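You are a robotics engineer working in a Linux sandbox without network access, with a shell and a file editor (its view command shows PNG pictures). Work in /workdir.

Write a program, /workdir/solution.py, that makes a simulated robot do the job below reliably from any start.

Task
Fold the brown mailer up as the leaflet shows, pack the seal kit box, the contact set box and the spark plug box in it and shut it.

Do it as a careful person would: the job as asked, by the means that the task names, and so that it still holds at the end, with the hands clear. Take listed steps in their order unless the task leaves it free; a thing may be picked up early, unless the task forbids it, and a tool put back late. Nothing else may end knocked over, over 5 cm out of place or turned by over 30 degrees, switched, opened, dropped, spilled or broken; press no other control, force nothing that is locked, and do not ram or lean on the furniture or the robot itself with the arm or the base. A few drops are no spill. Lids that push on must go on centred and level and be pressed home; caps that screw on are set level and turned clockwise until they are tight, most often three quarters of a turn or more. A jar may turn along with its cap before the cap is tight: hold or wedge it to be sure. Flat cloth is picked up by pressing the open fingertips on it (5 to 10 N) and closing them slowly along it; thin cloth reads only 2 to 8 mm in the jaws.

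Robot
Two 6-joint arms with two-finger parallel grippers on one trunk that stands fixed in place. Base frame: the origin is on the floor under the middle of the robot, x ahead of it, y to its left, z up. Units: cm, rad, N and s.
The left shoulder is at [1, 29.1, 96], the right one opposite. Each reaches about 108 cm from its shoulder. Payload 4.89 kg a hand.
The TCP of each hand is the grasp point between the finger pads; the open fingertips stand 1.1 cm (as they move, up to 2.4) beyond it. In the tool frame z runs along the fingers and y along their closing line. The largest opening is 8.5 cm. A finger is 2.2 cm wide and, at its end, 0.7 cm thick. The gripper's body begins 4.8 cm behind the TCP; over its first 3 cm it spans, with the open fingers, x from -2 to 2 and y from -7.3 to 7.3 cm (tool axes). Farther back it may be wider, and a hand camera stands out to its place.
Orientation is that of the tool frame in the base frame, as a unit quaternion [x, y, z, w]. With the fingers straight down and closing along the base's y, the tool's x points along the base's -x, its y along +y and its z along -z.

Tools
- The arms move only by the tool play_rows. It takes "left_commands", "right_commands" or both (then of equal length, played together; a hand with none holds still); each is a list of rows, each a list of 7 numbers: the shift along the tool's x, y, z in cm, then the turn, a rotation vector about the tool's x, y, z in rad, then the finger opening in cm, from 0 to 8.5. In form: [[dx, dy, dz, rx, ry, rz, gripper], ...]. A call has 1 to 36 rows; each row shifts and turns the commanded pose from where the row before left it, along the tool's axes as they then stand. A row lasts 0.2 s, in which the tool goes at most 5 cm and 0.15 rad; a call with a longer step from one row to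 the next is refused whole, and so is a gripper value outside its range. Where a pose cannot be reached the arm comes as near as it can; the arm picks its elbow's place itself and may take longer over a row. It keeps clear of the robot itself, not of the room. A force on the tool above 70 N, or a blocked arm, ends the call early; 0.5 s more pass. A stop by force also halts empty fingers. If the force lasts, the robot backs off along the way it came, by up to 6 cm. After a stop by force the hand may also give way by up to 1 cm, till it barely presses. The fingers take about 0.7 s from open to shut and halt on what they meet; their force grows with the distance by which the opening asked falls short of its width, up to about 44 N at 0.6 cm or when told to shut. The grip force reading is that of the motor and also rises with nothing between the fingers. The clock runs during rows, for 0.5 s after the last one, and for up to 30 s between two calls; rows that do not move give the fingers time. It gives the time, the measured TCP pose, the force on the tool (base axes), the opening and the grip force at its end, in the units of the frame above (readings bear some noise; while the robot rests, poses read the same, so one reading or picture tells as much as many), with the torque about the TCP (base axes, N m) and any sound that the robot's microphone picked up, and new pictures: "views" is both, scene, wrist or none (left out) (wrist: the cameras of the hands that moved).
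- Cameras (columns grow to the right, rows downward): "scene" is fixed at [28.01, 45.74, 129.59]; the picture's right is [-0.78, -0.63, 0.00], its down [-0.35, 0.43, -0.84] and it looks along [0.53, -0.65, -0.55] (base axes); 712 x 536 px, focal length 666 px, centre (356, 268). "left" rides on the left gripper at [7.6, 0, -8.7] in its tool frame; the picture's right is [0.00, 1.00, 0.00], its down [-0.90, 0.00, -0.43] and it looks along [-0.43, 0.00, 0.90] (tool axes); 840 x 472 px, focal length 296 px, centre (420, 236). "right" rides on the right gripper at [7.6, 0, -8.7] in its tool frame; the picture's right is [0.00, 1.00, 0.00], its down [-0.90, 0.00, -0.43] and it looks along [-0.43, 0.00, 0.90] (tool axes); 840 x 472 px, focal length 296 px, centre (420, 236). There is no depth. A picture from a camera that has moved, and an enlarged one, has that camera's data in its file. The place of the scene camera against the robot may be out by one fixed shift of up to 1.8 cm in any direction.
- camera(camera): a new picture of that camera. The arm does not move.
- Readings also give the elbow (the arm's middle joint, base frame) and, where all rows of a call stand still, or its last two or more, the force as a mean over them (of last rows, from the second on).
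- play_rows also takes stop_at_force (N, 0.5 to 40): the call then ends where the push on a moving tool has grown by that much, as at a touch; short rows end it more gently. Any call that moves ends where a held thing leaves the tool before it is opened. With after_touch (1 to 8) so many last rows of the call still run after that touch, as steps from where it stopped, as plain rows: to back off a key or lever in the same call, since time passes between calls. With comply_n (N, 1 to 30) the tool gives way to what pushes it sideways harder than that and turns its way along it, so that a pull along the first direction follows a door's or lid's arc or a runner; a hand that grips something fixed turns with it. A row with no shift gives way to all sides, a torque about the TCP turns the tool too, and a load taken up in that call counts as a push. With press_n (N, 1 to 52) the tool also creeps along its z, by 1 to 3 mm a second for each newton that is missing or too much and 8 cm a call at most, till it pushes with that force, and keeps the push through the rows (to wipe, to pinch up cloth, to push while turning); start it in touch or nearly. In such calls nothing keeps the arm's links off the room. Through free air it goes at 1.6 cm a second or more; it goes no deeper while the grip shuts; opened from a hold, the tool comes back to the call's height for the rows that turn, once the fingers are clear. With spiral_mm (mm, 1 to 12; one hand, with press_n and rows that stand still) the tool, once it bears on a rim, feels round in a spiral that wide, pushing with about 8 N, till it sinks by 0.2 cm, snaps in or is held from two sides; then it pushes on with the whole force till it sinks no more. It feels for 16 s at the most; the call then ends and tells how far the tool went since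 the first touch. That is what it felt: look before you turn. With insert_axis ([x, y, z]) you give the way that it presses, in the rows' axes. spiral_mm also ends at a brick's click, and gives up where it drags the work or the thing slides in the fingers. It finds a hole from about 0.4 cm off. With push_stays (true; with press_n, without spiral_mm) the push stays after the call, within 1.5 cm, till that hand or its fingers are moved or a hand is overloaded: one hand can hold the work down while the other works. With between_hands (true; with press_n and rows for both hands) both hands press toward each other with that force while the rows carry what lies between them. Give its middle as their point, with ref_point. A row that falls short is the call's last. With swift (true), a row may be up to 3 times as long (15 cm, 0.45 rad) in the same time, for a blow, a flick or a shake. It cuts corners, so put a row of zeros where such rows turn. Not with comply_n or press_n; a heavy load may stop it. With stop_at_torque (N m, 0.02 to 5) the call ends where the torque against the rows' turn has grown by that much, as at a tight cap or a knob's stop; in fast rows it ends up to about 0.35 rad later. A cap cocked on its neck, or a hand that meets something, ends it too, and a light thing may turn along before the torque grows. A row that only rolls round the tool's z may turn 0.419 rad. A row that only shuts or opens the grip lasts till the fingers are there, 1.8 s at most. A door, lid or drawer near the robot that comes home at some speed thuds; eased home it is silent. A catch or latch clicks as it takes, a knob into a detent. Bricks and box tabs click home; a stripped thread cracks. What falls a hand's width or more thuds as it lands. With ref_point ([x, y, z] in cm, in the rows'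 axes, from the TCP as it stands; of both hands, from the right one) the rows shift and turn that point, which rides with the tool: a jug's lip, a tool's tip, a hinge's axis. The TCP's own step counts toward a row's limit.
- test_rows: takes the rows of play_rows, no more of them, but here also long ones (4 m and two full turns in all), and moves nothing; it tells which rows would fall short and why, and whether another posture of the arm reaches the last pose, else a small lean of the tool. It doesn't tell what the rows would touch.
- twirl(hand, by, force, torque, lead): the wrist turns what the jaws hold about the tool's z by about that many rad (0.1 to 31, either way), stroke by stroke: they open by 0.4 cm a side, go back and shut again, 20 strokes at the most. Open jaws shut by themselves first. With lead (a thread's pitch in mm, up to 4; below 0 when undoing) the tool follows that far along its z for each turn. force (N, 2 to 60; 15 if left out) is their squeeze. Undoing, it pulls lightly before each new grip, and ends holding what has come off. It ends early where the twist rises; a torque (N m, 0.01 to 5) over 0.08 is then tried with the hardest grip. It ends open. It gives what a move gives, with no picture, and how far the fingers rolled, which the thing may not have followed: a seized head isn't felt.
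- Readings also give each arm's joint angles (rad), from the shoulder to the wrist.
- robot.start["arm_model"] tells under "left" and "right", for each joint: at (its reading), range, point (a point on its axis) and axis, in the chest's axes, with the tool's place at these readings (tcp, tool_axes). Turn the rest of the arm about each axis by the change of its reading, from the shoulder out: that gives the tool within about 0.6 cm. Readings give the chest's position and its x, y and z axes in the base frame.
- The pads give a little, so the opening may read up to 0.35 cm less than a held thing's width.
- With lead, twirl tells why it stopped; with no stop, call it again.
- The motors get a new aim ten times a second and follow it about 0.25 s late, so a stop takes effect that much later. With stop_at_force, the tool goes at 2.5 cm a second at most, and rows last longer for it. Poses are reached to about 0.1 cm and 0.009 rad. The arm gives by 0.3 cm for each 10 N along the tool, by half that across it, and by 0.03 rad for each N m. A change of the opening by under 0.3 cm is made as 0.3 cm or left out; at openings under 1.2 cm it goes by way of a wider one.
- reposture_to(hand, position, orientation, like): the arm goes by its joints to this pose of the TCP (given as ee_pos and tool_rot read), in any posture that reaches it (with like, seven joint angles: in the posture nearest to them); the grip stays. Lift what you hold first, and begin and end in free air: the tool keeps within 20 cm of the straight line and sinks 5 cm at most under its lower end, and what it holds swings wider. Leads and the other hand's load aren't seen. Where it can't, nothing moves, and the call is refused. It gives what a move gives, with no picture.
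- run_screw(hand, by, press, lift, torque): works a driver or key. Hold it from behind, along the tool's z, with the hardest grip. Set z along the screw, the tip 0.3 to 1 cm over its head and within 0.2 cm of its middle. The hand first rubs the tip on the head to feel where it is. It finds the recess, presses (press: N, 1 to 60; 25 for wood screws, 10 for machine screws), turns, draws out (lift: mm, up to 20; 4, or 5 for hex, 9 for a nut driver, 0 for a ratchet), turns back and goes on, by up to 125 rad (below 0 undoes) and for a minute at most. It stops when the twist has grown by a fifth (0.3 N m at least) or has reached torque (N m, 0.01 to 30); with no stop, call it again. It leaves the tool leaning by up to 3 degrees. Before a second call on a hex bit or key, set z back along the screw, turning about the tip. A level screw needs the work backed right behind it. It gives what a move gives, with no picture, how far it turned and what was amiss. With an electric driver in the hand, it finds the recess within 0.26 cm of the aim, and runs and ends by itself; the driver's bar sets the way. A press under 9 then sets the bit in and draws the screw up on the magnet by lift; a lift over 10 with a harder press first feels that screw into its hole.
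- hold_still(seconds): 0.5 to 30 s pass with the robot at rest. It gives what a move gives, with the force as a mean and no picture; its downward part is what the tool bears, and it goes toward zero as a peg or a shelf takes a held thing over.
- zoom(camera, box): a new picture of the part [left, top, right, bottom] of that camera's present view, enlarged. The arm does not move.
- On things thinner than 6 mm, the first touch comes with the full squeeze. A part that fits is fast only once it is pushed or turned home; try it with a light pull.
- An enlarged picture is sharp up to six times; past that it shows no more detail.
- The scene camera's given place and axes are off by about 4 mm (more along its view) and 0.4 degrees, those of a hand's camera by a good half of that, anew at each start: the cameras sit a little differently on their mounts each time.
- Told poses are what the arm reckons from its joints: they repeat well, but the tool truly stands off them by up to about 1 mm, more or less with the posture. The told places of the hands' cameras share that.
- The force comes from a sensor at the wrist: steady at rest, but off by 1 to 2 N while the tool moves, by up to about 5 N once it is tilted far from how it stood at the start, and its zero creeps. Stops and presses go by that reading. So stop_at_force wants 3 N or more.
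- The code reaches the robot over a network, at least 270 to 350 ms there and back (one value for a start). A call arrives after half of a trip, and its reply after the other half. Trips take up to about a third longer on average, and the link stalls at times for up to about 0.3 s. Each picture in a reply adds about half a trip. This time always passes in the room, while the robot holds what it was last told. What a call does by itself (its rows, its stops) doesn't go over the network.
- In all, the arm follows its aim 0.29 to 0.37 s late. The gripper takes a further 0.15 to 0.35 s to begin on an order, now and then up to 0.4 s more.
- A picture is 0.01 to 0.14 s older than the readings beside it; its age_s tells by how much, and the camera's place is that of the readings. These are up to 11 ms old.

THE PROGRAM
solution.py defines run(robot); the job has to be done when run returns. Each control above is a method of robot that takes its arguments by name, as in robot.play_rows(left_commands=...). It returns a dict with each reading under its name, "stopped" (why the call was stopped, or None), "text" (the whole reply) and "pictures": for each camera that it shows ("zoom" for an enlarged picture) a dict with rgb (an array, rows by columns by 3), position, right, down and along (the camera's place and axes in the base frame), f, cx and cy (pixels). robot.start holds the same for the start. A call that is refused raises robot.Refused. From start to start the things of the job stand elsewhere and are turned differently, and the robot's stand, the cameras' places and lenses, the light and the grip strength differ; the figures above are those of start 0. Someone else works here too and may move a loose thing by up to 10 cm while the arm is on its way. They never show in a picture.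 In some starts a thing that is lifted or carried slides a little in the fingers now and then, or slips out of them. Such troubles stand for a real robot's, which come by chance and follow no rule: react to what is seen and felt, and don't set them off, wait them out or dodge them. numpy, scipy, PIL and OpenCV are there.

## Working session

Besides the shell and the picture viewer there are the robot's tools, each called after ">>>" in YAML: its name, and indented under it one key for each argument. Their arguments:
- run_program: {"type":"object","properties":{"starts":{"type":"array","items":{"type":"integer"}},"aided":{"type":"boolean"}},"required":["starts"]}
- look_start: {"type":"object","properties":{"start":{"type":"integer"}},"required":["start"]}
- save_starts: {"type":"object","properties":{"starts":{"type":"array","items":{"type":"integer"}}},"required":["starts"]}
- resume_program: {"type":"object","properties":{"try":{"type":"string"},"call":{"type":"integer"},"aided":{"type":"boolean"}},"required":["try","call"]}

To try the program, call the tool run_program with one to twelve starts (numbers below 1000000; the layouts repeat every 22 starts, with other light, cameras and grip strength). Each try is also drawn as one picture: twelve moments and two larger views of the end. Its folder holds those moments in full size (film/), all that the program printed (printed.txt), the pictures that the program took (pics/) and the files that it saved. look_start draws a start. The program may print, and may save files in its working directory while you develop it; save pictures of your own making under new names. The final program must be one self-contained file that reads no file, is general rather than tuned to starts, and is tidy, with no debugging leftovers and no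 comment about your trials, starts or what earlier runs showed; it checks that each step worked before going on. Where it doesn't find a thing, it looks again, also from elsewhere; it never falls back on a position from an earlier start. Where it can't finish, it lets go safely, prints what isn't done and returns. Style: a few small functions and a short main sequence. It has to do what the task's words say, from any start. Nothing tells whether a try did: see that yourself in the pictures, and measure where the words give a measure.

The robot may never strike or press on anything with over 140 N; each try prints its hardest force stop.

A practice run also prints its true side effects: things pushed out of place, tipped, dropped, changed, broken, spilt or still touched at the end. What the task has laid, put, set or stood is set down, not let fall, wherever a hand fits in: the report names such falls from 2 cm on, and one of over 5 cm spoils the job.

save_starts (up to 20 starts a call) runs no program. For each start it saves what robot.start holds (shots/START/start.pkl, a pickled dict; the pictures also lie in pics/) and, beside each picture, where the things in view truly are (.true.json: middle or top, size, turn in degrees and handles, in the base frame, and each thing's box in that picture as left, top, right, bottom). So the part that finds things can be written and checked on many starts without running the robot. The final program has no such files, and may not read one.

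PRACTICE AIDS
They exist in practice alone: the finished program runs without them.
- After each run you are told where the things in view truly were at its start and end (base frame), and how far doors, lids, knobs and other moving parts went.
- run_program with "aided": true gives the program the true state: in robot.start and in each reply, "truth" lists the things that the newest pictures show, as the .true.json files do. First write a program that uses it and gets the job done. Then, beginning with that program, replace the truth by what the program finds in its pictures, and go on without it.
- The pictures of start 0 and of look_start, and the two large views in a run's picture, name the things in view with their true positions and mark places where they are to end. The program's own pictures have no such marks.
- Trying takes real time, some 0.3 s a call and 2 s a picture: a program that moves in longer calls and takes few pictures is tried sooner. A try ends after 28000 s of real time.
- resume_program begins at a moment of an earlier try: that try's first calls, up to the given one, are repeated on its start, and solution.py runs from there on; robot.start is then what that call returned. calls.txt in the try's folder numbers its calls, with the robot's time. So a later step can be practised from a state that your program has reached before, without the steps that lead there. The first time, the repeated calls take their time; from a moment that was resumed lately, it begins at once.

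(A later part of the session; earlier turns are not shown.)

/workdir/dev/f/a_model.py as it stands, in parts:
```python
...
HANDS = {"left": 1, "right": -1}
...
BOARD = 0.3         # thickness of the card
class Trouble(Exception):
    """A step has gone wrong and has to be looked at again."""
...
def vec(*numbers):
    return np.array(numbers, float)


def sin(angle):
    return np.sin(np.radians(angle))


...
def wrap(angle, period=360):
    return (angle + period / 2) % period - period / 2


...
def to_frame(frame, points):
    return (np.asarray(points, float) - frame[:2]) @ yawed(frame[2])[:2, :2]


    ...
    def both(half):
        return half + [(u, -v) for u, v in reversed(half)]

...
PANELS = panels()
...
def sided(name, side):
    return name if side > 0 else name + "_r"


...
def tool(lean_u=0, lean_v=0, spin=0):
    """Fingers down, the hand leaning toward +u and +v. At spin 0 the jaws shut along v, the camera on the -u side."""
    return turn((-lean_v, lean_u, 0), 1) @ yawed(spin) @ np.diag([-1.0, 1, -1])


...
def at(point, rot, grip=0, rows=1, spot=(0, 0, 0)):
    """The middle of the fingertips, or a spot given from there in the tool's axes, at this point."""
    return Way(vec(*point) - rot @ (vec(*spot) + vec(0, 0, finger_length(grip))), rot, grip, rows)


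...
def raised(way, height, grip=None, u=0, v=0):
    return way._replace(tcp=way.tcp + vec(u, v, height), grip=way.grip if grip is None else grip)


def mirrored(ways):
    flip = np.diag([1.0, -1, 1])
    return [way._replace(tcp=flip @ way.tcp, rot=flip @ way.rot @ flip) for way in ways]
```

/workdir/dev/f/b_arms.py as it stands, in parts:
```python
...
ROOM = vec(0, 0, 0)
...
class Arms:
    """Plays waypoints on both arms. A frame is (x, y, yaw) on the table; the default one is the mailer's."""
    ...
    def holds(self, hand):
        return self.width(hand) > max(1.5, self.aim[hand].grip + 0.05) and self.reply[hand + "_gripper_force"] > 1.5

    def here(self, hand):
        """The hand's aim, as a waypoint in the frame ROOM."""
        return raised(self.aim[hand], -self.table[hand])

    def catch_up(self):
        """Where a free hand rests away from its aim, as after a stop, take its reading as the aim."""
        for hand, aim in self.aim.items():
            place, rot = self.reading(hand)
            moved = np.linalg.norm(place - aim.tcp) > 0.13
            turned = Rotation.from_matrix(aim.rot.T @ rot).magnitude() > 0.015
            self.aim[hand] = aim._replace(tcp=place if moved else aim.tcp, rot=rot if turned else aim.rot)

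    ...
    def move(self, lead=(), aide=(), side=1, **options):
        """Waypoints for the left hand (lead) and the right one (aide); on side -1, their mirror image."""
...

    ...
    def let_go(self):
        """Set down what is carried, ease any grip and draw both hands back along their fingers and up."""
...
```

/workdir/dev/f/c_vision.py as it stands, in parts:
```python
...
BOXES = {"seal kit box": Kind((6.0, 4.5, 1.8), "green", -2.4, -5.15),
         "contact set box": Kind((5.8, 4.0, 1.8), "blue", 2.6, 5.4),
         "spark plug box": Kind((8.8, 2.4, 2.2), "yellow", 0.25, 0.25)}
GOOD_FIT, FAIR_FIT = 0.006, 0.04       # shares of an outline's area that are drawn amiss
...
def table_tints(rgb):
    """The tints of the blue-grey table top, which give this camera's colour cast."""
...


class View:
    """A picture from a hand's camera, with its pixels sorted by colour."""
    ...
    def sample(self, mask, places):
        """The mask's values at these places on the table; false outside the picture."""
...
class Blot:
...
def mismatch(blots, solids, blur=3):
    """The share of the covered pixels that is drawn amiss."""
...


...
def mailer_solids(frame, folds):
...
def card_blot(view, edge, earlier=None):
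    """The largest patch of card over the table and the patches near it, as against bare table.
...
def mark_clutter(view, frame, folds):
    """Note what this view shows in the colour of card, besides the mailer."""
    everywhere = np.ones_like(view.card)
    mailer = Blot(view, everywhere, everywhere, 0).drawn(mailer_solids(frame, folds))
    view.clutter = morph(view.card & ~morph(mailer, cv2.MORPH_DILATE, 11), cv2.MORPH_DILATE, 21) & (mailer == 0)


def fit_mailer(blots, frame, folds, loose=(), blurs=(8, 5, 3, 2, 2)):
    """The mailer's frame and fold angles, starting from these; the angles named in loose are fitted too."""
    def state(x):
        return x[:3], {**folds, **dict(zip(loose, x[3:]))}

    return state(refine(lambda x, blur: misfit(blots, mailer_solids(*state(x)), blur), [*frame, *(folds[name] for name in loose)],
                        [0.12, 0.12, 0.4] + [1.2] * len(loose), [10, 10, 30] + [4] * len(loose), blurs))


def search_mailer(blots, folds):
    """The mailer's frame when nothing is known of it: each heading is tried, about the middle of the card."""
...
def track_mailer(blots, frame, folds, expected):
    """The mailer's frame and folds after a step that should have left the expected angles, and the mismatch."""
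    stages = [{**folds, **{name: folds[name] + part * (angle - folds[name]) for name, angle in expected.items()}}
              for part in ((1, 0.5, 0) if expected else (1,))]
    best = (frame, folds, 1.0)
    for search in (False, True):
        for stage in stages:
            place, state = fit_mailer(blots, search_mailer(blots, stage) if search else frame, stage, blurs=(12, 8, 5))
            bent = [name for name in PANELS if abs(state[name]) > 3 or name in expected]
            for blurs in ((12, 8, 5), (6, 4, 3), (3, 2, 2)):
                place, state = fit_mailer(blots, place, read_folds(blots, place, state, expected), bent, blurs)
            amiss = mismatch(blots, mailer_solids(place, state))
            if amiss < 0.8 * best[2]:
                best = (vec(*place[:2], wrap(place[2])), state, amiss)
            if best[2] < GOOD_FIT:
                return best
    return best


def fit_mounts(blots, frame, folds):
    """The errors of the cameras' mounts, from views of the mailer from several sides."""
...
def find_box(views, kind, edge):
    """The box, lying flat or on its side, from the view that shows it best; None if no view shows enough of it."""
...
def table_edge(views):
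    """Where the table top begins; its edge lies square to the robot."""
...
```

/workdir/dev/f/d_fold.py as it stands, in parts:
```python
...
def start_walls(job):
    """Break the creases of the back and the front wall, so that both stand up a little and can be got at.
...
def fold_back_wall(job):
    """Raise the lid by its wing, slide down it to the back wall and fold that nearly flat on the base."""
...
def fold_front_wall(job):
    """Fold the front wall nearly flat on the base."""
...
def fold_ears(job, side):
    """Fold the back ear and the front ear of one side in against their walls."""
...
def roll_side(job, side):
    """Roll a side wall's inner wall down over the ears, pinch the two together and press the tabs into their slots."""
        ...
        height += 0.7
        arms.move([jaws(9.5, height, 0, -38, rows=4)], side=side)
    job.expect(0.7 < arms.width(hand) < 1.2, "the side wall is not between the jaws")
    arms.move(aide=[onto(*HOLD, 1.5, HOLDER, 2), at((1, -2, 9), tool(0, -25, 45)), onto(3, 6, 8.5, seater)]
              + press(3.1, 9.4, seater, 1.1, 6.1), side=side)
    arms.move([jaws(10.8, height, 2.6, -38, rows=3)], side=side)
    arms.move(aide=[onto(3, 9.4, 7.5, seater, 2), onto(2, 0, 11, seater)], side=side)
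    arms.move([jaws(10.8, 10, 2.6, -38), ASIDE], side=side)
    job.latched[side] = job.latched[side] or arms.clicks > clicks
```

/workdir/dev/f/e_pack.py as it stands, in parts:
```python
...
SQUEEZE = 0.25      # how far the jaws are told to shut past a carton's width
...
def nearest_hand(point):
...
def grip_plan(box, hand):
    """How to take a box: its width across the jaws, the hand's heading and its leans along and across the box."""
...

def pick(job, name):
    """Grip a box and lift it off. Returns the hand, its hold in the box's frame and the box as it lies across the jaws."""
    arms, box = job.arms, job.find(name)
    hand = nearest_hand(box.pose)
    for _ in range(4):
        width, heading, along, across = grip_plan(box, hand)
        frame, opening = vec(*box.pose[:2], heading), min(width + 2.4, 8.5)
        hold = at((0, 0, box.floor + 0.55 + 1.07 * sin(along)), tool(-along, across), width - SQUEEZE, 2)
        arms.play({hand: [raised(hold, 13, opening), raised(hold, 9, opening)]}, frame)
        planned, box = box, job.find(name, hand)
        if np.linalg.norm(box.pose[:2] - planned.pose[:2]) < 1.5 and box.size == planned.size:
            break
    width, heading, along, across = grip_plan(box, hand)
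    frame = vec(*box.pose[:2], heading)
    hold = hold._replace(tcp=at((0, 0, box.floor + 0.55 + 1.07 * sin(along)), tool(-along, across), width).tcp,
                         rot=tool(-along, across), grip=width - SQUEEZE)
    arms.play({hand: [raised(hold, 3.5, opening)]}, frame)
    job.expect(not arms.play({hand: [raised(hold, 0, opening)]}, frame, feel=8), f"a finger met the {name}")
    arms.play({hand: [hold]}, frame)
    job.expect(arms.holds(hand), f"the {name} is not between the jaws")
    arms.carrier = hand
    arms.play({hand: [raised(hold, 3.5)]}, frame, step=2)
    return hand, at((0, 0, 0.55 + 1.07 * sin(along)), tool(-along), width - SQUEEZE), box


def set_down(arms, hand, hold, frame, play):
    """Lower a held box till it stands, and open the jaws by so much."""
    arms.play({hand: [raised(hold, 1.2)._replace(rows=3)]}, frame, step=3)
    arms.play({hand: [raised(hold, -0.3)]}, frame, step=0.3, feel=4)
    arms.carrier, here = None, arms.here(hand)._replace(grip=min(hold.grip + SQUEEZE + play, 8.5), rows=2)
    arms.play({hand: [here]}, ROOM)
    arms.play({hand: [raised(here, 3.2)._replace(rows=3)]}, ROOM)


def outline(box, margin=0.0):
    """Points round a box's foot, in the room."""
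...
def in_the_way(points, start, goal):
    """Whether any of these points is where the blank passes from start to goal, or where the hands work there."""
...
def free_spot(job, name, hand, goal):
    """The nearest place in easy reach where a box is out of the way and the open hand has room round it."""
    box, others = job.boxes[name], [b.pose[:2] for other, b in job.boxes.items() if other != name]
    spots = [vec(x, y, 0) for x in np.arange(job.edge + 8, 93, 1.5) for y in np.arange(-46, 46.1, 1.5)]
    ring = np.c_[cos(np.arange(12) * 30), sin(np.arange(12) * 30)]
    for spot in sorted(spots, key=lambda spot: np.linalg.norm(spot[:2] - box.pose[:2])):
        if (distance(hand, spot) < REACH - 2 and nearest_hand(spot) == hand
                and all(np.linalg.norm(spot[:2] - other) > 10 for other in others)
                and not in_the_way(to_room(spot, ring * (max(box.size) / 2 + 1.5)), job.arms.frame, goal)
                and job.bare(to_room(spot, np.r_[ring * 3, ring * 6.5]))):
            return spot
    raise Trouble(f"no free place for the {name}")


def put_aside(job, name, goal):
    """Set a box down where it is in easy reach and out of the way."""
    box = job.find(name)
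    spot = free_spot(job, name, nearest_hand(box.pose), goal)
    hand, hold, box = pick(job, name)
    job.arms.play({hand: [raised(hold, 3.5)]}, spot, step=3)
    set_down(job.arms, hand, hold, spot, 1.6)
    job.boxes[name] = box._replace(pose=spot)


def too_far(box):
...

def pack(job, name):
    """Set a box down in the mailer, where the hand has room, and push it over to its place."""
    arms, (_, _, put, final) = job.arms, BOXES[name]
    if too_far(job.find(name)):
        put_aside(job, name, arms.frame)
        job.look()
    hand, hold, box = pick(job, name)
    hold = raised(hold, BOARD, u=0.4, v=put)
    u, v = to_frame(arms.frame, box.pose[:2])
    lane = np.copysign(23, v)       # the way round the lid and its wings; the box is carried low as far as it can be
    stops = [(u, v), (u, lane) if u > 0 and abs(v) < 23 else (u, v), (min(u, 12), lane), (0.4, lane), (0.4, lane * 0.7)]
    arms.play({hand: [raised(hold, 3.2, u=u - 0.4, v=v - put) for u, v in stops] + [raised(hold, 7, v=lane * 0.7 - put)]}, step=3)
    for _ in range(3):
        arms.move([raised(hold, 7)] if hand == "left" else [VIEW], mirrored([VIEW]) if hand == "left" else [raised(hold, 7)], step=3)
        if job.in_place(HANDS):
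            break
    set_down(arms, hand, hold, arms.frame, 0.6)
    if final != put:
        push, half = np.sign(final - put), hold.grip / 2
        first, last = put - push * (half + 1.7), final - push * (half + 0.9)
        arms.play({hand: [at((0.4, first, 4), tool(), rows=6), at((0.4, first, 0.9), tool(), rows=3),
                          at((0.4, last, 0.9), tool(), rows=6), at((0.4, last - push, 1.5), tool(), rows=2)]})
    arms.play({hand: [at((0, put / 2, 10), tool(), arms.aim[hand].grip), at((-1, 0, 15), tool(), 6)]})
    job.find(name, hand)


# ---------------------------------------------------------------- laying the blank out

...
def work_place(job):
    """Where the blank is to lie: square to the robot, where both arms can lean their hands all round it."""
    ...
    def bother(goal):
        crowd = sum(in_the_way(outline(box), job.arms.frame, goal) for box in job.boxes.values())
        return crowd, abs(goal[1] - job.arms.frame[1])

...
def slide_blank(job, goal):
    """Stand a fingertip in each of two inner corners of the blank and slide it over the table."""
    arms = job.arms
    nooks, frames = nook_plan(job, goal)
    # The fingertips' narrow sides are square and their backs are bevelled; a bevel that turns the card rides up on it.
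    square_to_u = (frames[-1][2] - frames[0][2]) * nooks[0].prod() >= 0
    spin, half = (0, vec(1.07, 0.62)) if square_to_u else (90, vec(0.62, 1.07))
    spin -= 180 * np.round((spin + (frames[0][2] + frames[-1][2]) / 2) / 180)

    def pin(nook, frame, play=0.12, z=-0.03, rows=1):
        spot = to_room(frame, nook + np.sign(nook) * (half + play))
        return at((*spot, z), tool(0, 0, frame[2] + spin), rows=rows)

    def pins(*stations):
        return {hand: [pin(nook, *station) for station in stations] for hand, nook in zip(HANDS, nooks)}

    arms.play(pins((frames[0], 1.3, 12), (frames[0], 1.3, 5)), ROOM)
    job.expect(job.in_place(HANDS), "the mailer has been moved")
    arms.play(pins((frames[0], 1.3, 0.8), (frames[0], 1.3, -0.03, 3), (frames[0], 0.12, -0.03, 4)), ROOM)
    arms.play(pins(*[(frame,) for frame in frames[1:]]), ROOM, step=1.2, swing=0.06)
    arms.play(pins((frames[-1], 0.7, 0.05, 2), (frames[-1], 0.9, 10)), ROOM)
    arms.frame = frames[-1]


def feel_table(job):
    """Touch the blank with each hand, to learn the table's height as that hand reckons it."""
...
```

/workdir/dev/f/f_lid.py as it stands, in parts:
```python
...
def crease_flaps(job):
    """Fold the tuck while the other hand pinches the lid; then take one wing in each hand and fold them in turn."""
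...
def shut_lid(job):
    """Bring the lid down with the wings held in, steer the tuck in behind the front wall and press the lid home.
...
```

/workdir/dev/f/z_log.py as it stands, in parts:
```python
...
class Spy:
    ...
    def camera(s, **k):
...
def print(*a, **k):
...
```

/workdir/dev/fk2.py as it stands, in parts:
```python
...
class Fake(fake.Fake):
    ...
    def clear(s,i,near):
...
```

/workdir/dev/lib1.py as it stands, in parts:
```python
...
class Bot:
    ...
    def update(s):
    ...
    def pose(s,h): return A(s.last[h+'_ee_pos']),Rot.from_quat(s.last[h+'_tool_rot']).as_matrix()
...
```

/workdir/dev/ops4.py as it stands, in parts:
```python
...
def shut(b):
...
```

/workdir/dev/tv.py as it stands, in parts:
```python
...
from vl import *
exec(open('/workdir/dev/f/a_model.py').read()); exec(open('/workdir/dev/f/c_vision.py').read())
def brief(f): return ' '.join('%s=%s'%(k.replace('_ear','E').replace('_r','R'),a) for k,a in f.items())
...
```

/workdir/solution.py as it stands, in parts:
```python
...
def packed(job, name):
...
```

```bash
cd /workdir/dev; cat > f/g_main.py <<'EOF'
# ---------------------------------------------------------------- the job

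VIEW = at((-3, 22, 25), tool(), rows=4)
TOP = np.dstack(np.meshgrid(np.arange(40, 110), np.arange(-60, 60), indexing="ij")).reshape(-1, 2)


class Job:
    """The arms, and what is known of the things on the table."""

    def __init__(self, robot):
        self.robot, self.arms = robot, Arms(robot)
        self.casts = {hand: table_tints(robot.start["pictures"][hand]["rgb"]) for hand in HANDS}
        self.mounts = {hand: np.zeros(6) for hand in HANDS}
        self.backdrops, self.edge, self.clear = {}, None, set()
        self.folds = {name: 0.0 for name in PANELS}
        self.boxes, self.packed = {}, set()
        self.felt, self.tabs = False, {1: 0, -1: 0}

    @staticmethod
    def expect(condition, trouble):
        if not condition:
            raise Trouble(trouble)

    def view(self, hand, picture=None):
        """What a hand's camera shows. Places where it shows bare table are noted."""
        picture = picture or self.robot.camera(camera=hand)["pictures"][hand]
        view = View(hand, picture, self.casts[hand], self.mounts[hand], self.arms.table[hand])
        self.clear.update(map(tuple, TOP[view.sample(view.top, TOP)].tolist()))
        return view

    def bare(self, points):
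        return all(tuple(point) in self.clear for point in np.round(points).astype(int).tolist())

    def blots(self, views):
        return [card_blot(view, self.edge, self.backdrops.get(view.hand)) for view in views]

    def park(self, frame):
        self.arms.both([VIEW], frame=frame, step=4.8)
        self.arms.catch_up()

    def see(self, views, expected=None):
        """Take the mailer's place and folds from these views; expected are the angles that the last step should leave."""
        blots, expected = self.blots(views), expected or {}
        frame, folds, amiss = track_mailer(blots, self.arms.frame, self.folds, expected)
        if amiss > FAIR_FIT:
            everything = {name: expected.get(name, angle) for name, angle in self.folds.items() if name != "base"}
            frame, folds, amiss = track_mailer(blots, frame, self.folds, everything)
        if amiss <= FAIR_FIT:
            self.arms.frame, self.folds = frame, folds
        return amiss <= FAIR_FIT

    def note_boxes(self, views):
        """Note boxes that are new or have moved; a view from afar tells less than the close one that came before."""
        for name, kind in BOXES.items():
            box = find_box(views, kind, self.edge)
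            if box is None or name in self.packed and in_tray(self, box):
                continue
            self.packed.discard(name)
            if name not in self.boxes or np.linalg.norm((box.pose - self.boxes[name].pose)[:2]) > 2:
                self.boxes[name] = box

    def look(self, expected=None):
        """Find the mailer and the boxes from above; look again from elsewhere if it has moved or can't be made out."""
        for shift in (0, 0, -5, 5):
            over = vec(np.clip(self.arms.frame[0] + shift, 56, 80), np.clip(self.arms.frame[1], -18, 18), 0)
            self.park(over)
            views = [self.view(hand) for hand in HANDS]
            if self.see(views, expected):
                self.note_boxes(views)
                if shift or np.linalg.norm((self.arms.frame - over)[:2]) < 5:
                    return views
        raise Trouble("the mailer can't be made out")

    def survey(self):
        views = [self.view(hand, self.robot.start["pictures"][hand]) for hand in HANDS]
        self.park(vec(59, 0, 0))
        views += [self.view(hand) for hand in HANDS]
        self.edge = table_edge(views)
        self.arms.frame = search_mailer(self.blots(views), self.folds)
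        self.note_boxes(views)
        self.look()

    def calibrate(self):
        """Look at the flat blank with the hands turned three ways, to learn how the cameras sit on their mounts."""
        views, halfway = self.look(), at((4, 25, 25), tool(0, 0, -75))
        for way in (halfway, at((12, 21, 25), tool(0, 0, -150))):
            self.arms.both([way], step=4.8)
            views += [self.view(hand) for hand in HANDS]
        self.arms.both([halfway, VIEW], step=4.8)
        blots = self.blots(views)
        frame, mounts = fit_mounts(blots, self.arms.frame, self.folds)
        self.expect(mismatch(blots, mailer_solids(frame, self.folds)) < FAIR_FIT, "the views of the blank disagree")
        self.arms.frame, self.mounts = frame, mounts
        self.backdrops = {view.hand: mark_clutter(view, frame, self.folds) for view in views[:2]}

    def find(self, name):
        """A box as it was last seen; one that is missing is looked for from several places."""
        for x, y in ((62, 36), (76, 34), (76, 14), (58, 14)):
            if name not in self.boxes:
                self.arms.both([at((x, y, 26), tool(), 8.5, 4)], frame=ROOM, step=4.8)
                self.note_boxes([self.view(hand) for hand in HANDS])
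        self.expect(name in self.boxes, f"the {name} is nowhere to be seen")
        return self.boxes[name]

    def in_place(self):
        """Whether the mailer, seen from where the hands are now, still lies where it did."""
        blots, known = self.blots([self.view(hand) for hand in HANDS]), self.arms.frame
        frame, folds = fit_mailer(blots, known, self.folds, bent(self.folds), (16, 10, 6, 4))
        return np.all(np.abs(frame - known) < (0.8, 0.8, 3)) and mismatch(blots, mailer_solids(frame, folds)) < 0.15

    def approach(self, lead, aide, side=1):
        """Bring the hands up to the mailer, and make sure that it wasn't moved meanwhile."""
        known = self.arms.frame
        self.arms.move(lead, aide, side)
        if not self.in_place():
            self.arms.let_go()
            self.look()
            self.expect(np.all(np.abs(self.arms.frame - known) < (0.5, 0.5, 2)), "the mailer has been moved")
            self.arms.move(lead, aide, side)


def attempt(job, what, action, done, tries=4, folds=None):
    """Do a step until it is seen to be done; folds are the angles that it should leave."""
    for _ in range(tries):
        if done():
            return
        try:
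            action()
        except Trouble as trouble:
            print(f"{what}: {trouble}")
            job.arms.let_go()
        job.look(folds)
    job.expect(done(), what)


def fold(job, what, action, slack, **folds):
    attempt(job, what, action, lambda: all(job.folds[name] > angle - slack for name, angle in folds.items()), folds=folds)


def lay_out(job):
    """Clear the work place and slide the blank there."""
    attempt(job, "feel the table", lambda: feel_table(job), lambda: job.felt)
    goal = work_place(job)
    for name in BOXES:
        attempt(job, f"move the {name} out of the way", lambda: put_aside(job, name, goal),
                lambda: not in_the_way(outline(job.find(name)), job.arms.frame, goal) and not too_far(job.find(name)), 5)
    attempt(job, "lay the blank out", lambda: slide_blank(job, goal),
            lambda: np.all(np.abs(wrap(job.arms.frame - goal)) < (1, 1.5, 2.5)), 7)
    attempt(job, "set the cameras up", job.calibrate, lambda: job.backdrops)


def fold_up(job):
    fold(job, "crease the walls", lambda: (lay_out(job), start_walls(job)), 18, front=43, back=38)
    fold(job, "fold the back wall", lambda: fold_back_wall(job), 25, back=82, lid=-16, back_ear=-34, back_ear_r=-34)
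    fold(job, "fold the front wall", lambda: fold_front_wall(job), 25, front=86, front_ear=-35, front_ear_r=-35)
    for hand, side in HANDS.items():
        fold(job, f"fold the {hand} ears in", lambda: fold_ears(job, side), 60,
             **{sided(name, side): 90 for name in ("front_ear", "back_ear")})
    for hand, side in HANDS.items():
        roll = {sided(name, side): 90 for name in ("outer", "top", "inner")}
        attempt(job, f"roll the {hand} wall in till its tabs click", lambda: roll_side(job, side),
                lambda: job.tabs[side] >= 2 and job.folds[sided("outer", side)] > 80, folds=roll)


def fill_and_shut(job):
    attempt(job, "pack the boxes", lambda: pack(job, next(name for name in BOXES if name not in job.packed)),
            lambda: len(job.packed) == len(BOXES), 12)
    fold(job, "fold the wings and the tuck", lambda: crease_flaps(job), 25, wing=62, wing_r=62, tuck=56)
    fold(job, "shut the lid", lambda: shut_lid(job), 8, lid=90, wing=89, wing_r=89, tuck=90)


def run(robot):
    job = Job(robot)
    try:
        job.survey()
        lay_out(job)
        fold_up(job)
        fill_and_shut(job)
        print("The mailer is folded, packed and shut.")
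    except (Trouble, robot.Refused) as trouble:
        print(f"Not done, from this step on: {trouble}")
        job.arms.let_go()
EOF
python3 - <<'EOF'
p='f/c_vision.py'; s=open(p).read()
s=s.replace('''cv2.MORPH_DILATE, 21) & (mailer == 0)
''','''cv2.MORPH_DILATE, 21) & (mailer == 0)
    return view
''')
s=s.replace('''def fit_mailer(''','''def bent(folds):
    return [name for name, angle in folds.items() if abs(angle) > 3]


def fit_mailer(''')
s=s.replace('''            bent = [name for name in PANELS if abs(state[name]) > 3 or name in expected]
''','''            loose = sorted({*bent(state), *expected})
''').replace("expected), bent, blurs)","expected), loose, blurs)")
open(p,'w').write(s)
p='f/d_fold.py'; s=open(p).read()
s=s.replace("    job.latched[side] = job.latched[side] or arms.clicks > clicks\n","    job.tabs[side] += arms.clicks - clicks\n")
open(p,'w').write(s)
p='f/e_pack.py'; s=open(p).read()
old=s[s.index("def pick("):s.index("def set_down(")]
new='''def in_tray(job, box):
    return job.tabs[-1] > 0 and np.all(np.abs(to_frame(job.arms.frame, box.pose[:2])) < (6, 9.5))


def grasp(job, box, hand):
    """The frame in which a box is gripped, the hold on it and the opening on the way there."""
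    width, heading, along, across = grip_plan(box, hand)
    play = 2.4
    if in_tray(job, box):
        play, along, across = 1.3, 0, 0
        heading = job.arms.frame[2] + wrap(heading - job.arms.frame[2], 180)
    hold = at((0, 0, 0.55 + 1.07 * sin(along)), tool(-along, across), width, 2)
    return vec(*box.pose[:2], heading), hold._replace(grip=width - SQUEEZE), min(width + play, 8.5)


def pick(job, name):
    """Look at a box from close by, grip it and lift it off. Returns the hand, its hold and the box."""
    arms, box = job.arms, job.find(name)
    hand = nearest_hand(box.pose)
    frame, hold, opening = grasp(job, box, hand)
    for _ in range(4):
        place = to_frame(frame, arms.here(hand).tcp[:2])
        arms.play({hand: [arms.here(hand)._replace(tcp=vec(*arms.here(hand).tcp[:2], 27))]}, ROOM)
        arms.play({hand: [raised(hold, 22, opening), raised(hold, 9, opening)]}, frame)
        box, hover = find_box([job.view(hand)], BOXES[name], job.edge), frame
        del job.boxes[name]
        job.expect(box, f"the {name} is not where it was")
        job.boxes[name] = box
        frame, hold, opening = grasp(job, box, hand)
        if np.all(np.abs(frame - hover) < (1.5, 1.5, 15)):
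            break
    arms.play({hand: [raised(hold, 3.5, opening)._replace(rows=4)]}, frame)
    job.expect(not arms.play({hand: [raised(hold, 0, opening)]}, frame, feel=8), f"a finger met the {name}")
    arms.play({hand: [hold]}, frame)
    job.expect(arms.holds(hand), f"the {name} is not between the jaws")
    arms.carrier = hand
    arms.play({hand: [raised(hold, 3.5)]}, frame, step=2)
    return hand, hold, box


'''
new=new.replace('''        place = to_frame(frame, arms.here(hand).tcp[:2])
        arms.play({hand: [arms.here(hand)._replace(tcp=vec(*arms.here(hand).tcp[:2], 27))]}, ROOM)
        arms.play({hand: [raised(hold, 22, opening), raised(hold, 9, opening)]}, frame)
''','''        arms.play({hand: [raised(hold, np.clip(arms.here(hand).tcp[2] - 5, 9, 22), opening), raised(hold, 9, opening)]}, frame)
''')
s=s.replace(old,new)
old=s[s.index("def pack("):s.index("# ---------------------------------------------------------------- laying")]
new='''def carry_in(job, hand, hold, box):
    """Carry a box over the side wall to above its place: round the lid's wings, and low for as long as it can be."""
    arms, (u, v) = job.arms, to_frame(job.arms.frame, box.pose[:2] ) - hold.tcp[:2]
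    if not in_tray(job, box):
        lane = np.copysign(23, v + hold.tcp[1]) - hold.tcp[1]
        stops = [(u, v), (u, lane if u > 0 and abs(v) < abs(lane) else v), (min(u, 12), lane), (0, lane), (0, lane * 0.7)]
        arms.play({hand: [raised(hold, 3.2, u=u, v=v) for u, v in stops] + [raised(hold, 7, v=lane * 0.7)]}, step=3)
    for _ in range(3):
        known, idle = arms.frame, mirrored([VIEW]) if hand == "left" else [VIEW]
        arms.play({other: [raised(hold, 7)] if other == hand else idle for other in HANDS}, step=3)
        if job.in_place():
            return
        job.expect(job.see([job.view(other) for other in HANDS]), "the mailer can't be made out")


def stowed(job, name, box):
    """Whether a box leaves room for the tuck, the wings and, beside it, the fingers that bring the last box."""
    u, v = to_frame(job.arms.frame, outline(box)).T
    final = BOXES[name].final
    return in_tray(job, box) and u.min() > -5.1 and np.abs(v).max() < 8.5 and (abs(final) < 1 or np.min(v * np.sign(final)) > 2.1)


def pack(job, name):
    """Set a box down in the mailer, where the hand has room, push it over to its place and look at what is in there."""
    arms, (_, _, put, final) = job.arms, BOXES[name]
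    if too_far(job.find(name)):
        put_aside(job, name, arms.frame)
        job.look()
    hand, hold, box = pick(job, name)
    hold = raised(hold, BOARD, u=0.4, v=put)
    carry_in(job, hand, hold, box)
    set_down(job, hand, hold, arms.frame, 0.6)
    if final != put:
        push, half = np.sign(final - put), hold.grip / 2
        first, last = put - push * (half + 1.7), final - push * (half + 0.9)
        arms.play({hand: [at((0.4, first, 4), tool(), rows=6), at((0.4, first, 0.9), tool(), rows=3),
                          at((0.4, last, 0.9), tool(), rows=6), at((0.4, last - push, 1.5), tool(), rows=2)]})
    arms.play({hand: [at((0, put / 2, 10), tool(), arms.aim[hand].grip), at((-1, 0, 15), tool(), 6)]})
    views = {other: job.view(other) for other in HANDS}
    job.see(views.values())
    for other in {name, *job.packed}:
        job.packed.discard(other)
        box = job.boxes[other] = find_box([views[hand]], BOXES[other], job.edge) or job.boxes[other]
        if stowed(job, other, box):
            job.packed.add(other)


'''
s=s.replace(old,new.replace("box.pose[:2] )","box.pose[:2])").replace('''        known, idle = arms.frame, mirrored([VIEW]) if hand == "left" else [VIEW]
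''','''        idle = mirrored([VIEW]) if hand == "left" else [VIEW]
'''))
s=s.replace('''def set_down(arms, hand, hold, frame, play):
    """Lower a held box till it stands, and open the jaws by so much."""
    arms.play({hand: [raised(hold, 1.2)._replace(rows=3)]}, frame, step=3)
''','''def set_down(job, hand, hold, frame, play):
    """Lower a held box till it stands, and open the jaws by so much."""
    arms = job.arms
    arms.play({hand: [raised(hold, 1.6)._replace(rows=3)]}, frame, step=3)
    job.expect(arms.holds(hand), "the box has slipped from the jaws")
''').replace("set_down(job.arms, hand, hold, spot, 1.6)","set_down(job, hand, hold, spot, 1.6)")
s=s.replace('''    job.expect(job.in_place(HANDS), "the mailer has been moved")
''','''    job.expect(job.in_place(), "the mailer has been moved")
''')
s=s.replace("for box in job.boxes.values())\n        return crowd","for box in map(job.find, BOXES))\n        return crowd")
open(p,'w').write(s)
EOF
sed -n '/^def grip_plan/,/^def in_tray/p' f/e_pack.py
```

```text
def grip_plan(box, hand):
    """How to take a box: its width across the jaws, the hand's heading and its leans along and across the box."""
    out = box.pose[:2] - SHOULDER[hand]
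    bearing = np.degrees(np.arctan2(out[1], out[0]))
    need = np.degrees(np.arcsin(np.clip((distance(hand, box.pose) - REACH) / FOREARM, 0, 1)))
    plans = []
    for width, yaw in ((box.size[1], box.pose[2]), (box.size[0], box.pose[2] + 90)):
        skew = wrap(yaw - bearing, 180)
        across = np.clip(need * sin(skew), -7, 7)
        along = (need - across * sin(skew)) / max(cos(skew), 0.2)
        if width < 6.5:
            plans.append((max(along, 30), width, bearing + skew, min(along, 36), across))
    return min(plans)[1:]


def in_tray(job, box):
```

```bash
cd /workdir/dev; cat mkf.sh; wc -l f/*.py; cat f/a_model.py f/b_arms.py
```

```text
#!/bin/sh
cd /workdir/dev/f; cat a_model.py b_arms.py c_vision.py d_fold.py e_pack.py f_lid.py g_main.py "$@" > /workdir/solution.py
  162 f/a_model.py
  120 f/b_arms.py
  271 f/c_vision.py
  190 f/d_fold.py
  257 f/e_pack.py
   88 f/f_lid.py
  182 f/g_main.py
   62 f/z_log.py
   21 f/z_res.py
   40 f/z_truth.py
 1393 total
"""Fold the mailer blank up, pack the three small boxes in it and shut it.

Lengths are in cm and angles in degrees. Most moves are given in the mailer's frame: its origin is on the table
under the middle of the mailer's base, u runs toward the lid, v to the left and z up. Folded card springs back, so
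every crease is folded well past the angle at which it is to stay.
"""
import re
from collections import namedtuple
from contextlib import suppress
from itertools import product

import cv2
import numpy as np
from scipy.spatial.transform import Rotation

HANDS = {"left": 1, "right": -1}
TABLE = 74.0        # height of the table top, as a first guess: the hands feel for it
BOARD = 0.3         # thickness of the card


class Trouble(Exception):
    """A step has gone wrong and has to be looked at again."""


# ---------------------------------------------------------------- geometry

def vec(*numbers):
    return np.array(numbers, float)


def sin(angle):
    return np.sin(np.radians(angle))


def cos(angle):
    return np.cos(np.radians(angle))


def wrap(angle, period=360):
    return (angle + period / 2) % period - period / 2


def blend(x, xs, *columns):
    """Each column of values, interpolated at x."""
    return [float(np.interp(x, xs, column)) for column in columns]


def turn(axis, angle):
    return cv2.Rodrigues(vec(*axis) * np.radians(angle))[0]


def yawed(angle):
    return turn((0, 0, 1), angle)


def to_room(frame, points):
    """Points on the table, given in a frame (x, y, yaw), in the robot's base frame."""
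    return np.asarray(points, float) @ yawed(frame[2])[:2, :2].T + frame[:2]


def to_frame(frame, points):
    return (np.asarray(points, float) - frame[:2]) @ yawed(frame[2])[:2, :2]


def panels():
    """The blank's panels: name -> (parent, point on the crease, way out from the crease, outline when flat)."""
    def both(half):
        return half + [(u, -v) for u, v in reversed(half)]

    table = {"base": (None, None, None, both([(-5.65, 9.82), (5.65, 9.82)])),
             "front": ("base", (-5.65, 0), (-1, 0), both([(-11.4, 9.5), (-5.65, 9.5)])),
             "back": ("base", (5.65, 0), (1, 0), both([(5.65, 9.5), (11.4, 9.5)])),
             "lid": ("back", (11.4, 0), (1, 0), both([(11.4, 8.7), (22.4, 8.7)])),
             "tuck": ("lid", (22.4, 0), (1, 0), both([(22.4, 8.3), (25.6, 8.3), (26.9, 7.8), (27.6, 6.4)]))}
    ear = [(5.9, 9.5), (5.9, 14.75), (9.7, 14.75), (11.1, 12.2), (11.1, 9.5)]
    wing = [(11.6, 8.7), (12.6, 10.9), (14.8, 12.75), (16.6, 13.62), (20, 13.62), (21.8, 8.7)]
    for side, end in ((1, ""), (-1, "_r")):
        for name, parent, outline in (("front_ear", "front", [(-u, v) for u, v in ear]),
                                      ("back_ear", "back", ear),
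                                      ("wing", "lid", wing),
                                      ("outer", "base", [(-5.8, 9.82), (5.8, 9.82), (5.8, 15.65), (-5.8, 15.65)]),
                                      ("top", "outer" + end, [(-5.6, 15.65), (5.6, 15.65), (5.6, 16.3), (-5.6, 16.3)]),
                                      ("inner", "top" + end, [(-5.4, 16.3), (5.4, 16.3), (5.1, 22.05), (-5.1, 22.05)])):
            table[name + end] = (parent, (0, side * outline[0][1]), (0, side), [(u, side * v) for u, v in outline])
    return table


PANELS = panels()


def panel_pose(name, folds):
    """Rotation and shift that take a panel's middle plane from the flat blank to its place at these fold angles."""
    parent, crease, out, _ = PANELS[name]
    if parent is None:
        return np.eye(3), vec(0, 0, BOARD / 2)
    rot, shift = panel_pose(parent, folds)
    fold, crease = turn((out[1], -out[0], 0), folds.get(name, 0)), vec(*crease, 0)
    return rot @ fold, shift + rot @ (crease - fold @ crease)


def outside(name, u, v, **folds):
    """The place of a point on a panel's outer face, and the panel's axes (the third one points inward)."""
    rot, shift = panel_pose(name, folds)
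    return rot @ vec(u, v, -BOARD / 2) + shift, rot


def sided(name, side):
    return name if side > 0 else name + "_r"


# ---------------------------------------------------------------- waypoints

Way = namedtuple("Way", "tcp rot grip rows")
TIP = np.array([(x, y * half, z) for x in (-1.07, 1.07) for y in (-1, 1) for half, z in ((0.42, 0), (0.7, -0.4))])
FLANK = (-1.07, 0, 0)       # the edge of the shut fingertips on the side away from the camera


def tool(lean_u=0, lean_v=0, spin=0):
    """Fingers down, the hand leaning toward +u and +v. At spin 0 the jaws shut along v, the camera on the -u side."""
    return turn((-lean_v, lean_u, 0), 1) @ yawed(spin) @ np.diag([-1.0, 1, -1])


def finger_length(grip):
    """How far the fingertips stand beyond the TCP at this opening."""
    return float(np.interp(grip, [0, 2, 4.5, 6.5, 8.5], [2.36, 2.39, 2.16, 1.75, 1.08]))


def at(point, rot, grip=0, rows=1, spot=(0, 0, 0)):
    """The middle of the fingertips, or a spot given from there in the tool's axes, at this point."""
    return Way(vec(*point) - rot @ (vec(*spot) + vec(0, 0, finger_length(grip))), rot, grip, rows)


def against(point, normal, rot, gap=0, rows=1):
    """The shut fingertips just touching the plane that has this point and normal."""
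    return at(point + normal * (gap - (TIP @ rot.T @ normal).min()), rot, rows=rows)


def onto(u, v, z, rot, rows=1):
    """The lowest corner of the shut fingertips at this height."""
    return against(vec(u, v, z), vec(0, 0, 1), rot, rows=rows)


def touch(name, u, v, rot, gap=0, rows=1, **folds):
    """The shut fingertips on the outer face of a panel."""
    point, axes = outside(name, u, v, **folds)
    return against(point, -axes[:, 2], rot, gap, rows)


def press(u, v, rot, depth=1.2, height=BOARD):
    """Come down on the card and hold it: the arm gives, so that 1.2 cm too deep is about 20 N."""
    return [onto(u, v, height + 0.8, rot), onto(u, v, height, rot, 2), onto(u - 0.12 * depth, v, height - depth, rot, 2)]


def raised(way, height, grip=None, u=0, v=0):
    return way._replace(tcp=way.tcp + vec(u, v, height), grip=way.grip if grip is None else grip)


def mirrored(ways):
    flip = np.diag([1.0, -1, 1])
    return [way._replace(tcp=flip @ way.tcp, rot=flip @ way.rot @ flip) for way in ways]


# ---------------------------------------------------------------- the arms

ROOM = vec(0, 0, 0)


def between(start, ways, step, swing):
    """One waypoint for each row, on the way from start through these waypoints."""
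    stations = [start]
    for way in ways:
        place, rot = stations[-1][:2]
        shift, twist = way.tcp - place, Rotation.from_matrix(rot.T @ way.rot).as_rotvec()
        count = int(max(way.rows, np.ceil(max(np.linalg.norm(shift) / step, np.linalg.norm(twist) / swing) - 1e-6)))
        stations += [Way(place + shift * part, rot @ Rotation.from_rotvec(twist * part).as_matrix(), way.grip, 1)
                     for part in np.arange(1, count + 1) / count]
    return stations[1:]


def row(start, end):
    twist = Rotation.from_matrix(start.rot.T @ end.rot).as_rotvec()
    return [float(x) for x in (*(start.rot.T @ (end.tcp - start.tcp)), *twist, end.grip)]


class Arms:
    """Plays waypoints on both arms. A frame is (x, y, yaw) on the table; the default one is the mailer's."""

    def __init__(self, robot):
        self.robot, self.reply = robot, robot.start
        self.frame = vec(0, 0, 0)
        self.table = {hand: TABLE for hand in HANDS}
        self.aim = {hand: Way(*self.reading(hand), float(np.clip(self.width(hand), 0, 8.5)), 1) for hand in HANDS}
        self.clicks, self.carrier = 0, None

    def reading(self, hand):
        return vec(*self.reply[hand + "_ee_pos"]), Rotation.from_quat(self.reply[hand + "_tool_rot"]).as_matrix()

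    def width(self, hand):
        return self.reply[hand + "_gripper_width"]

    def holds(self, hand):
        return self.width(hand) > max(1.5, self.aim[hand].grip + 0.05) and self.reply[hand + "_gripper_force"] > 1.5

    def here(self, hand):
        """The hand's aim, as a waypoint in the frame ROOM."""
        return raised(self.aim[hand], -self.table[hand])

    def catch_up(self):
        """Where a free hand rests away from its aim, as after a stop, take its reading as the aim."""
        for hand, aim in self.aim.items():
            place, rot = self.reading(hand)
            moved = np.linalg.norm(place - aim.tcp) > 0.13
            turned = Rotation.from_matrix(aim.rot.T @ rot).magnitude() > 0.015
            self.aim[hand] = aim._replace(tcp=place if moved else aim.tcp, rot=rot if turned else aim.rot)

    def send(self, paths, feel):
        call = {"stop_at_force": feel} if feel else {}
        for hand, path in paths.items():
            call[hand + "_commands"] = [row(start, end) for start, end in zip([self.aim[hand]] + path, path)]
        self.reply = self.robot.play_rows(views="none", **call)
        self.aim.update({hand: path[-1] for hand, path in paths.items()})
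        self.clicks += sum(line.count("click") for line in self.reply["text"].splitlines() if "heard" in line)
        return self.reply["stopped"]

    def follow(self, ways, step, swing, feel):
        """Play {hand: waypoints in the robot's base frame}. With feel (N), tell whether the hand met something."""
        paths = {hand: between(self.aim[hand], path, step, swing) for hand, path in ways.items()}
        count = max(len(path) for path in paths.values())
        paths = {hand: path + path[-1:] * (count - len(path)) for hand, path in paths.items()}
        for first in range(0, count, 36):
            stopped = self.send({hand: path[first:first + 36] for hand, path in paths.items()}, feel)
            if not stopped:
                continue
            rest = {hand: [aim] for hand, aim in self.aim.items()}
            self.catch_up()
            if feel and "force" in stopped:
                return True
            if self.carrier or "left the tool" not in stopped:
                raise Trouble(stopped)
            # Card that bore on the open jaws has come free. That is no mishap, but it has halted both hands.
            done = first + int((re.findall(r"row (\d+)", stopped) or [1])[0])
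            rest.update({hand: path[min(done, count - 1):] for hand, path in paths.items()})
            return self.follow(rest, step * 1.01, swing * 1.01, feel)
        for hand in paths:
            if np.linalg.norm(self.reading(hand)[0] - self.aim[hand].tcp) > 2.5:
                self.aim[hand] = Way(*self.reading(hand), self.aim[hand].grip, 1)
                raise Trouble(f"the {hand} hand fell short of its aim")
        return False

    def play(self, ways, frame=None, step=4.0, swing=0.14, feel=None):
        """Play {hand: waypoints in the frame}, at most step cm and swing rad a row."""
        x, y, yaw = self.frame if frame is None else frame
        axes = yawed(yaw)
        return self.follow({hand: [way._replace(tcp=vec(x, y, self.table[hand]) + axes @ way.tcp, rot=axes @ way.rot)
                                   for way in path] for hand, path in ways.items() if path}, step, swing, feel)

    def move(self, lead=(), aide=(), side=1, **options):
        """Waypoints for the left hand (lead) and the right one (aide); on side -1, their mirror image."""
        ways = {"left": lead, "right": aide} if side > 0 else {"left": mirrored(aide), "right": mirrored(lead)}
        return self.play(ways, **options)

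    def both(self, ways, **options):
        return self.move(ways, mirrored(ways), **options)

    def let_go(self):
        """Set down what is carried, ease any grip and draw both hands back along their fingers and up."""
        carrier, self.carrier = self.carrier, None
        with suppress(Trouble):
            if carrier and self.holds(carrier):
                here = self.here(carrier)
                self.play({carrier: [raised(here, 2.5 - here.tcp[2])]}, ROOM, step=0.4, feel=4)
        ways = {hand: self.here(hand)._replace(grip=min(self.width(hand) + 1.5, 8.5) * (self.width(hand) > 0.2), rows=2)
                for hand in HANDS}
        with suppress(Trouble):
            self.play({hand: [way] for hand, way in ways.items()}, ROOM)
        for hand, way in ways.items():
            back = way.tcp - way.rot[:, 2] * np.clip(22 - way.tcp[2], 0, 9)
            ways[hand] = [way._replace(tcp=back, rows=4), way._replace(tcp=vec(*back[:2], max(back[2], 26)))]
        with suppress(Trouble):
            self.play(ways, ROOM)
```

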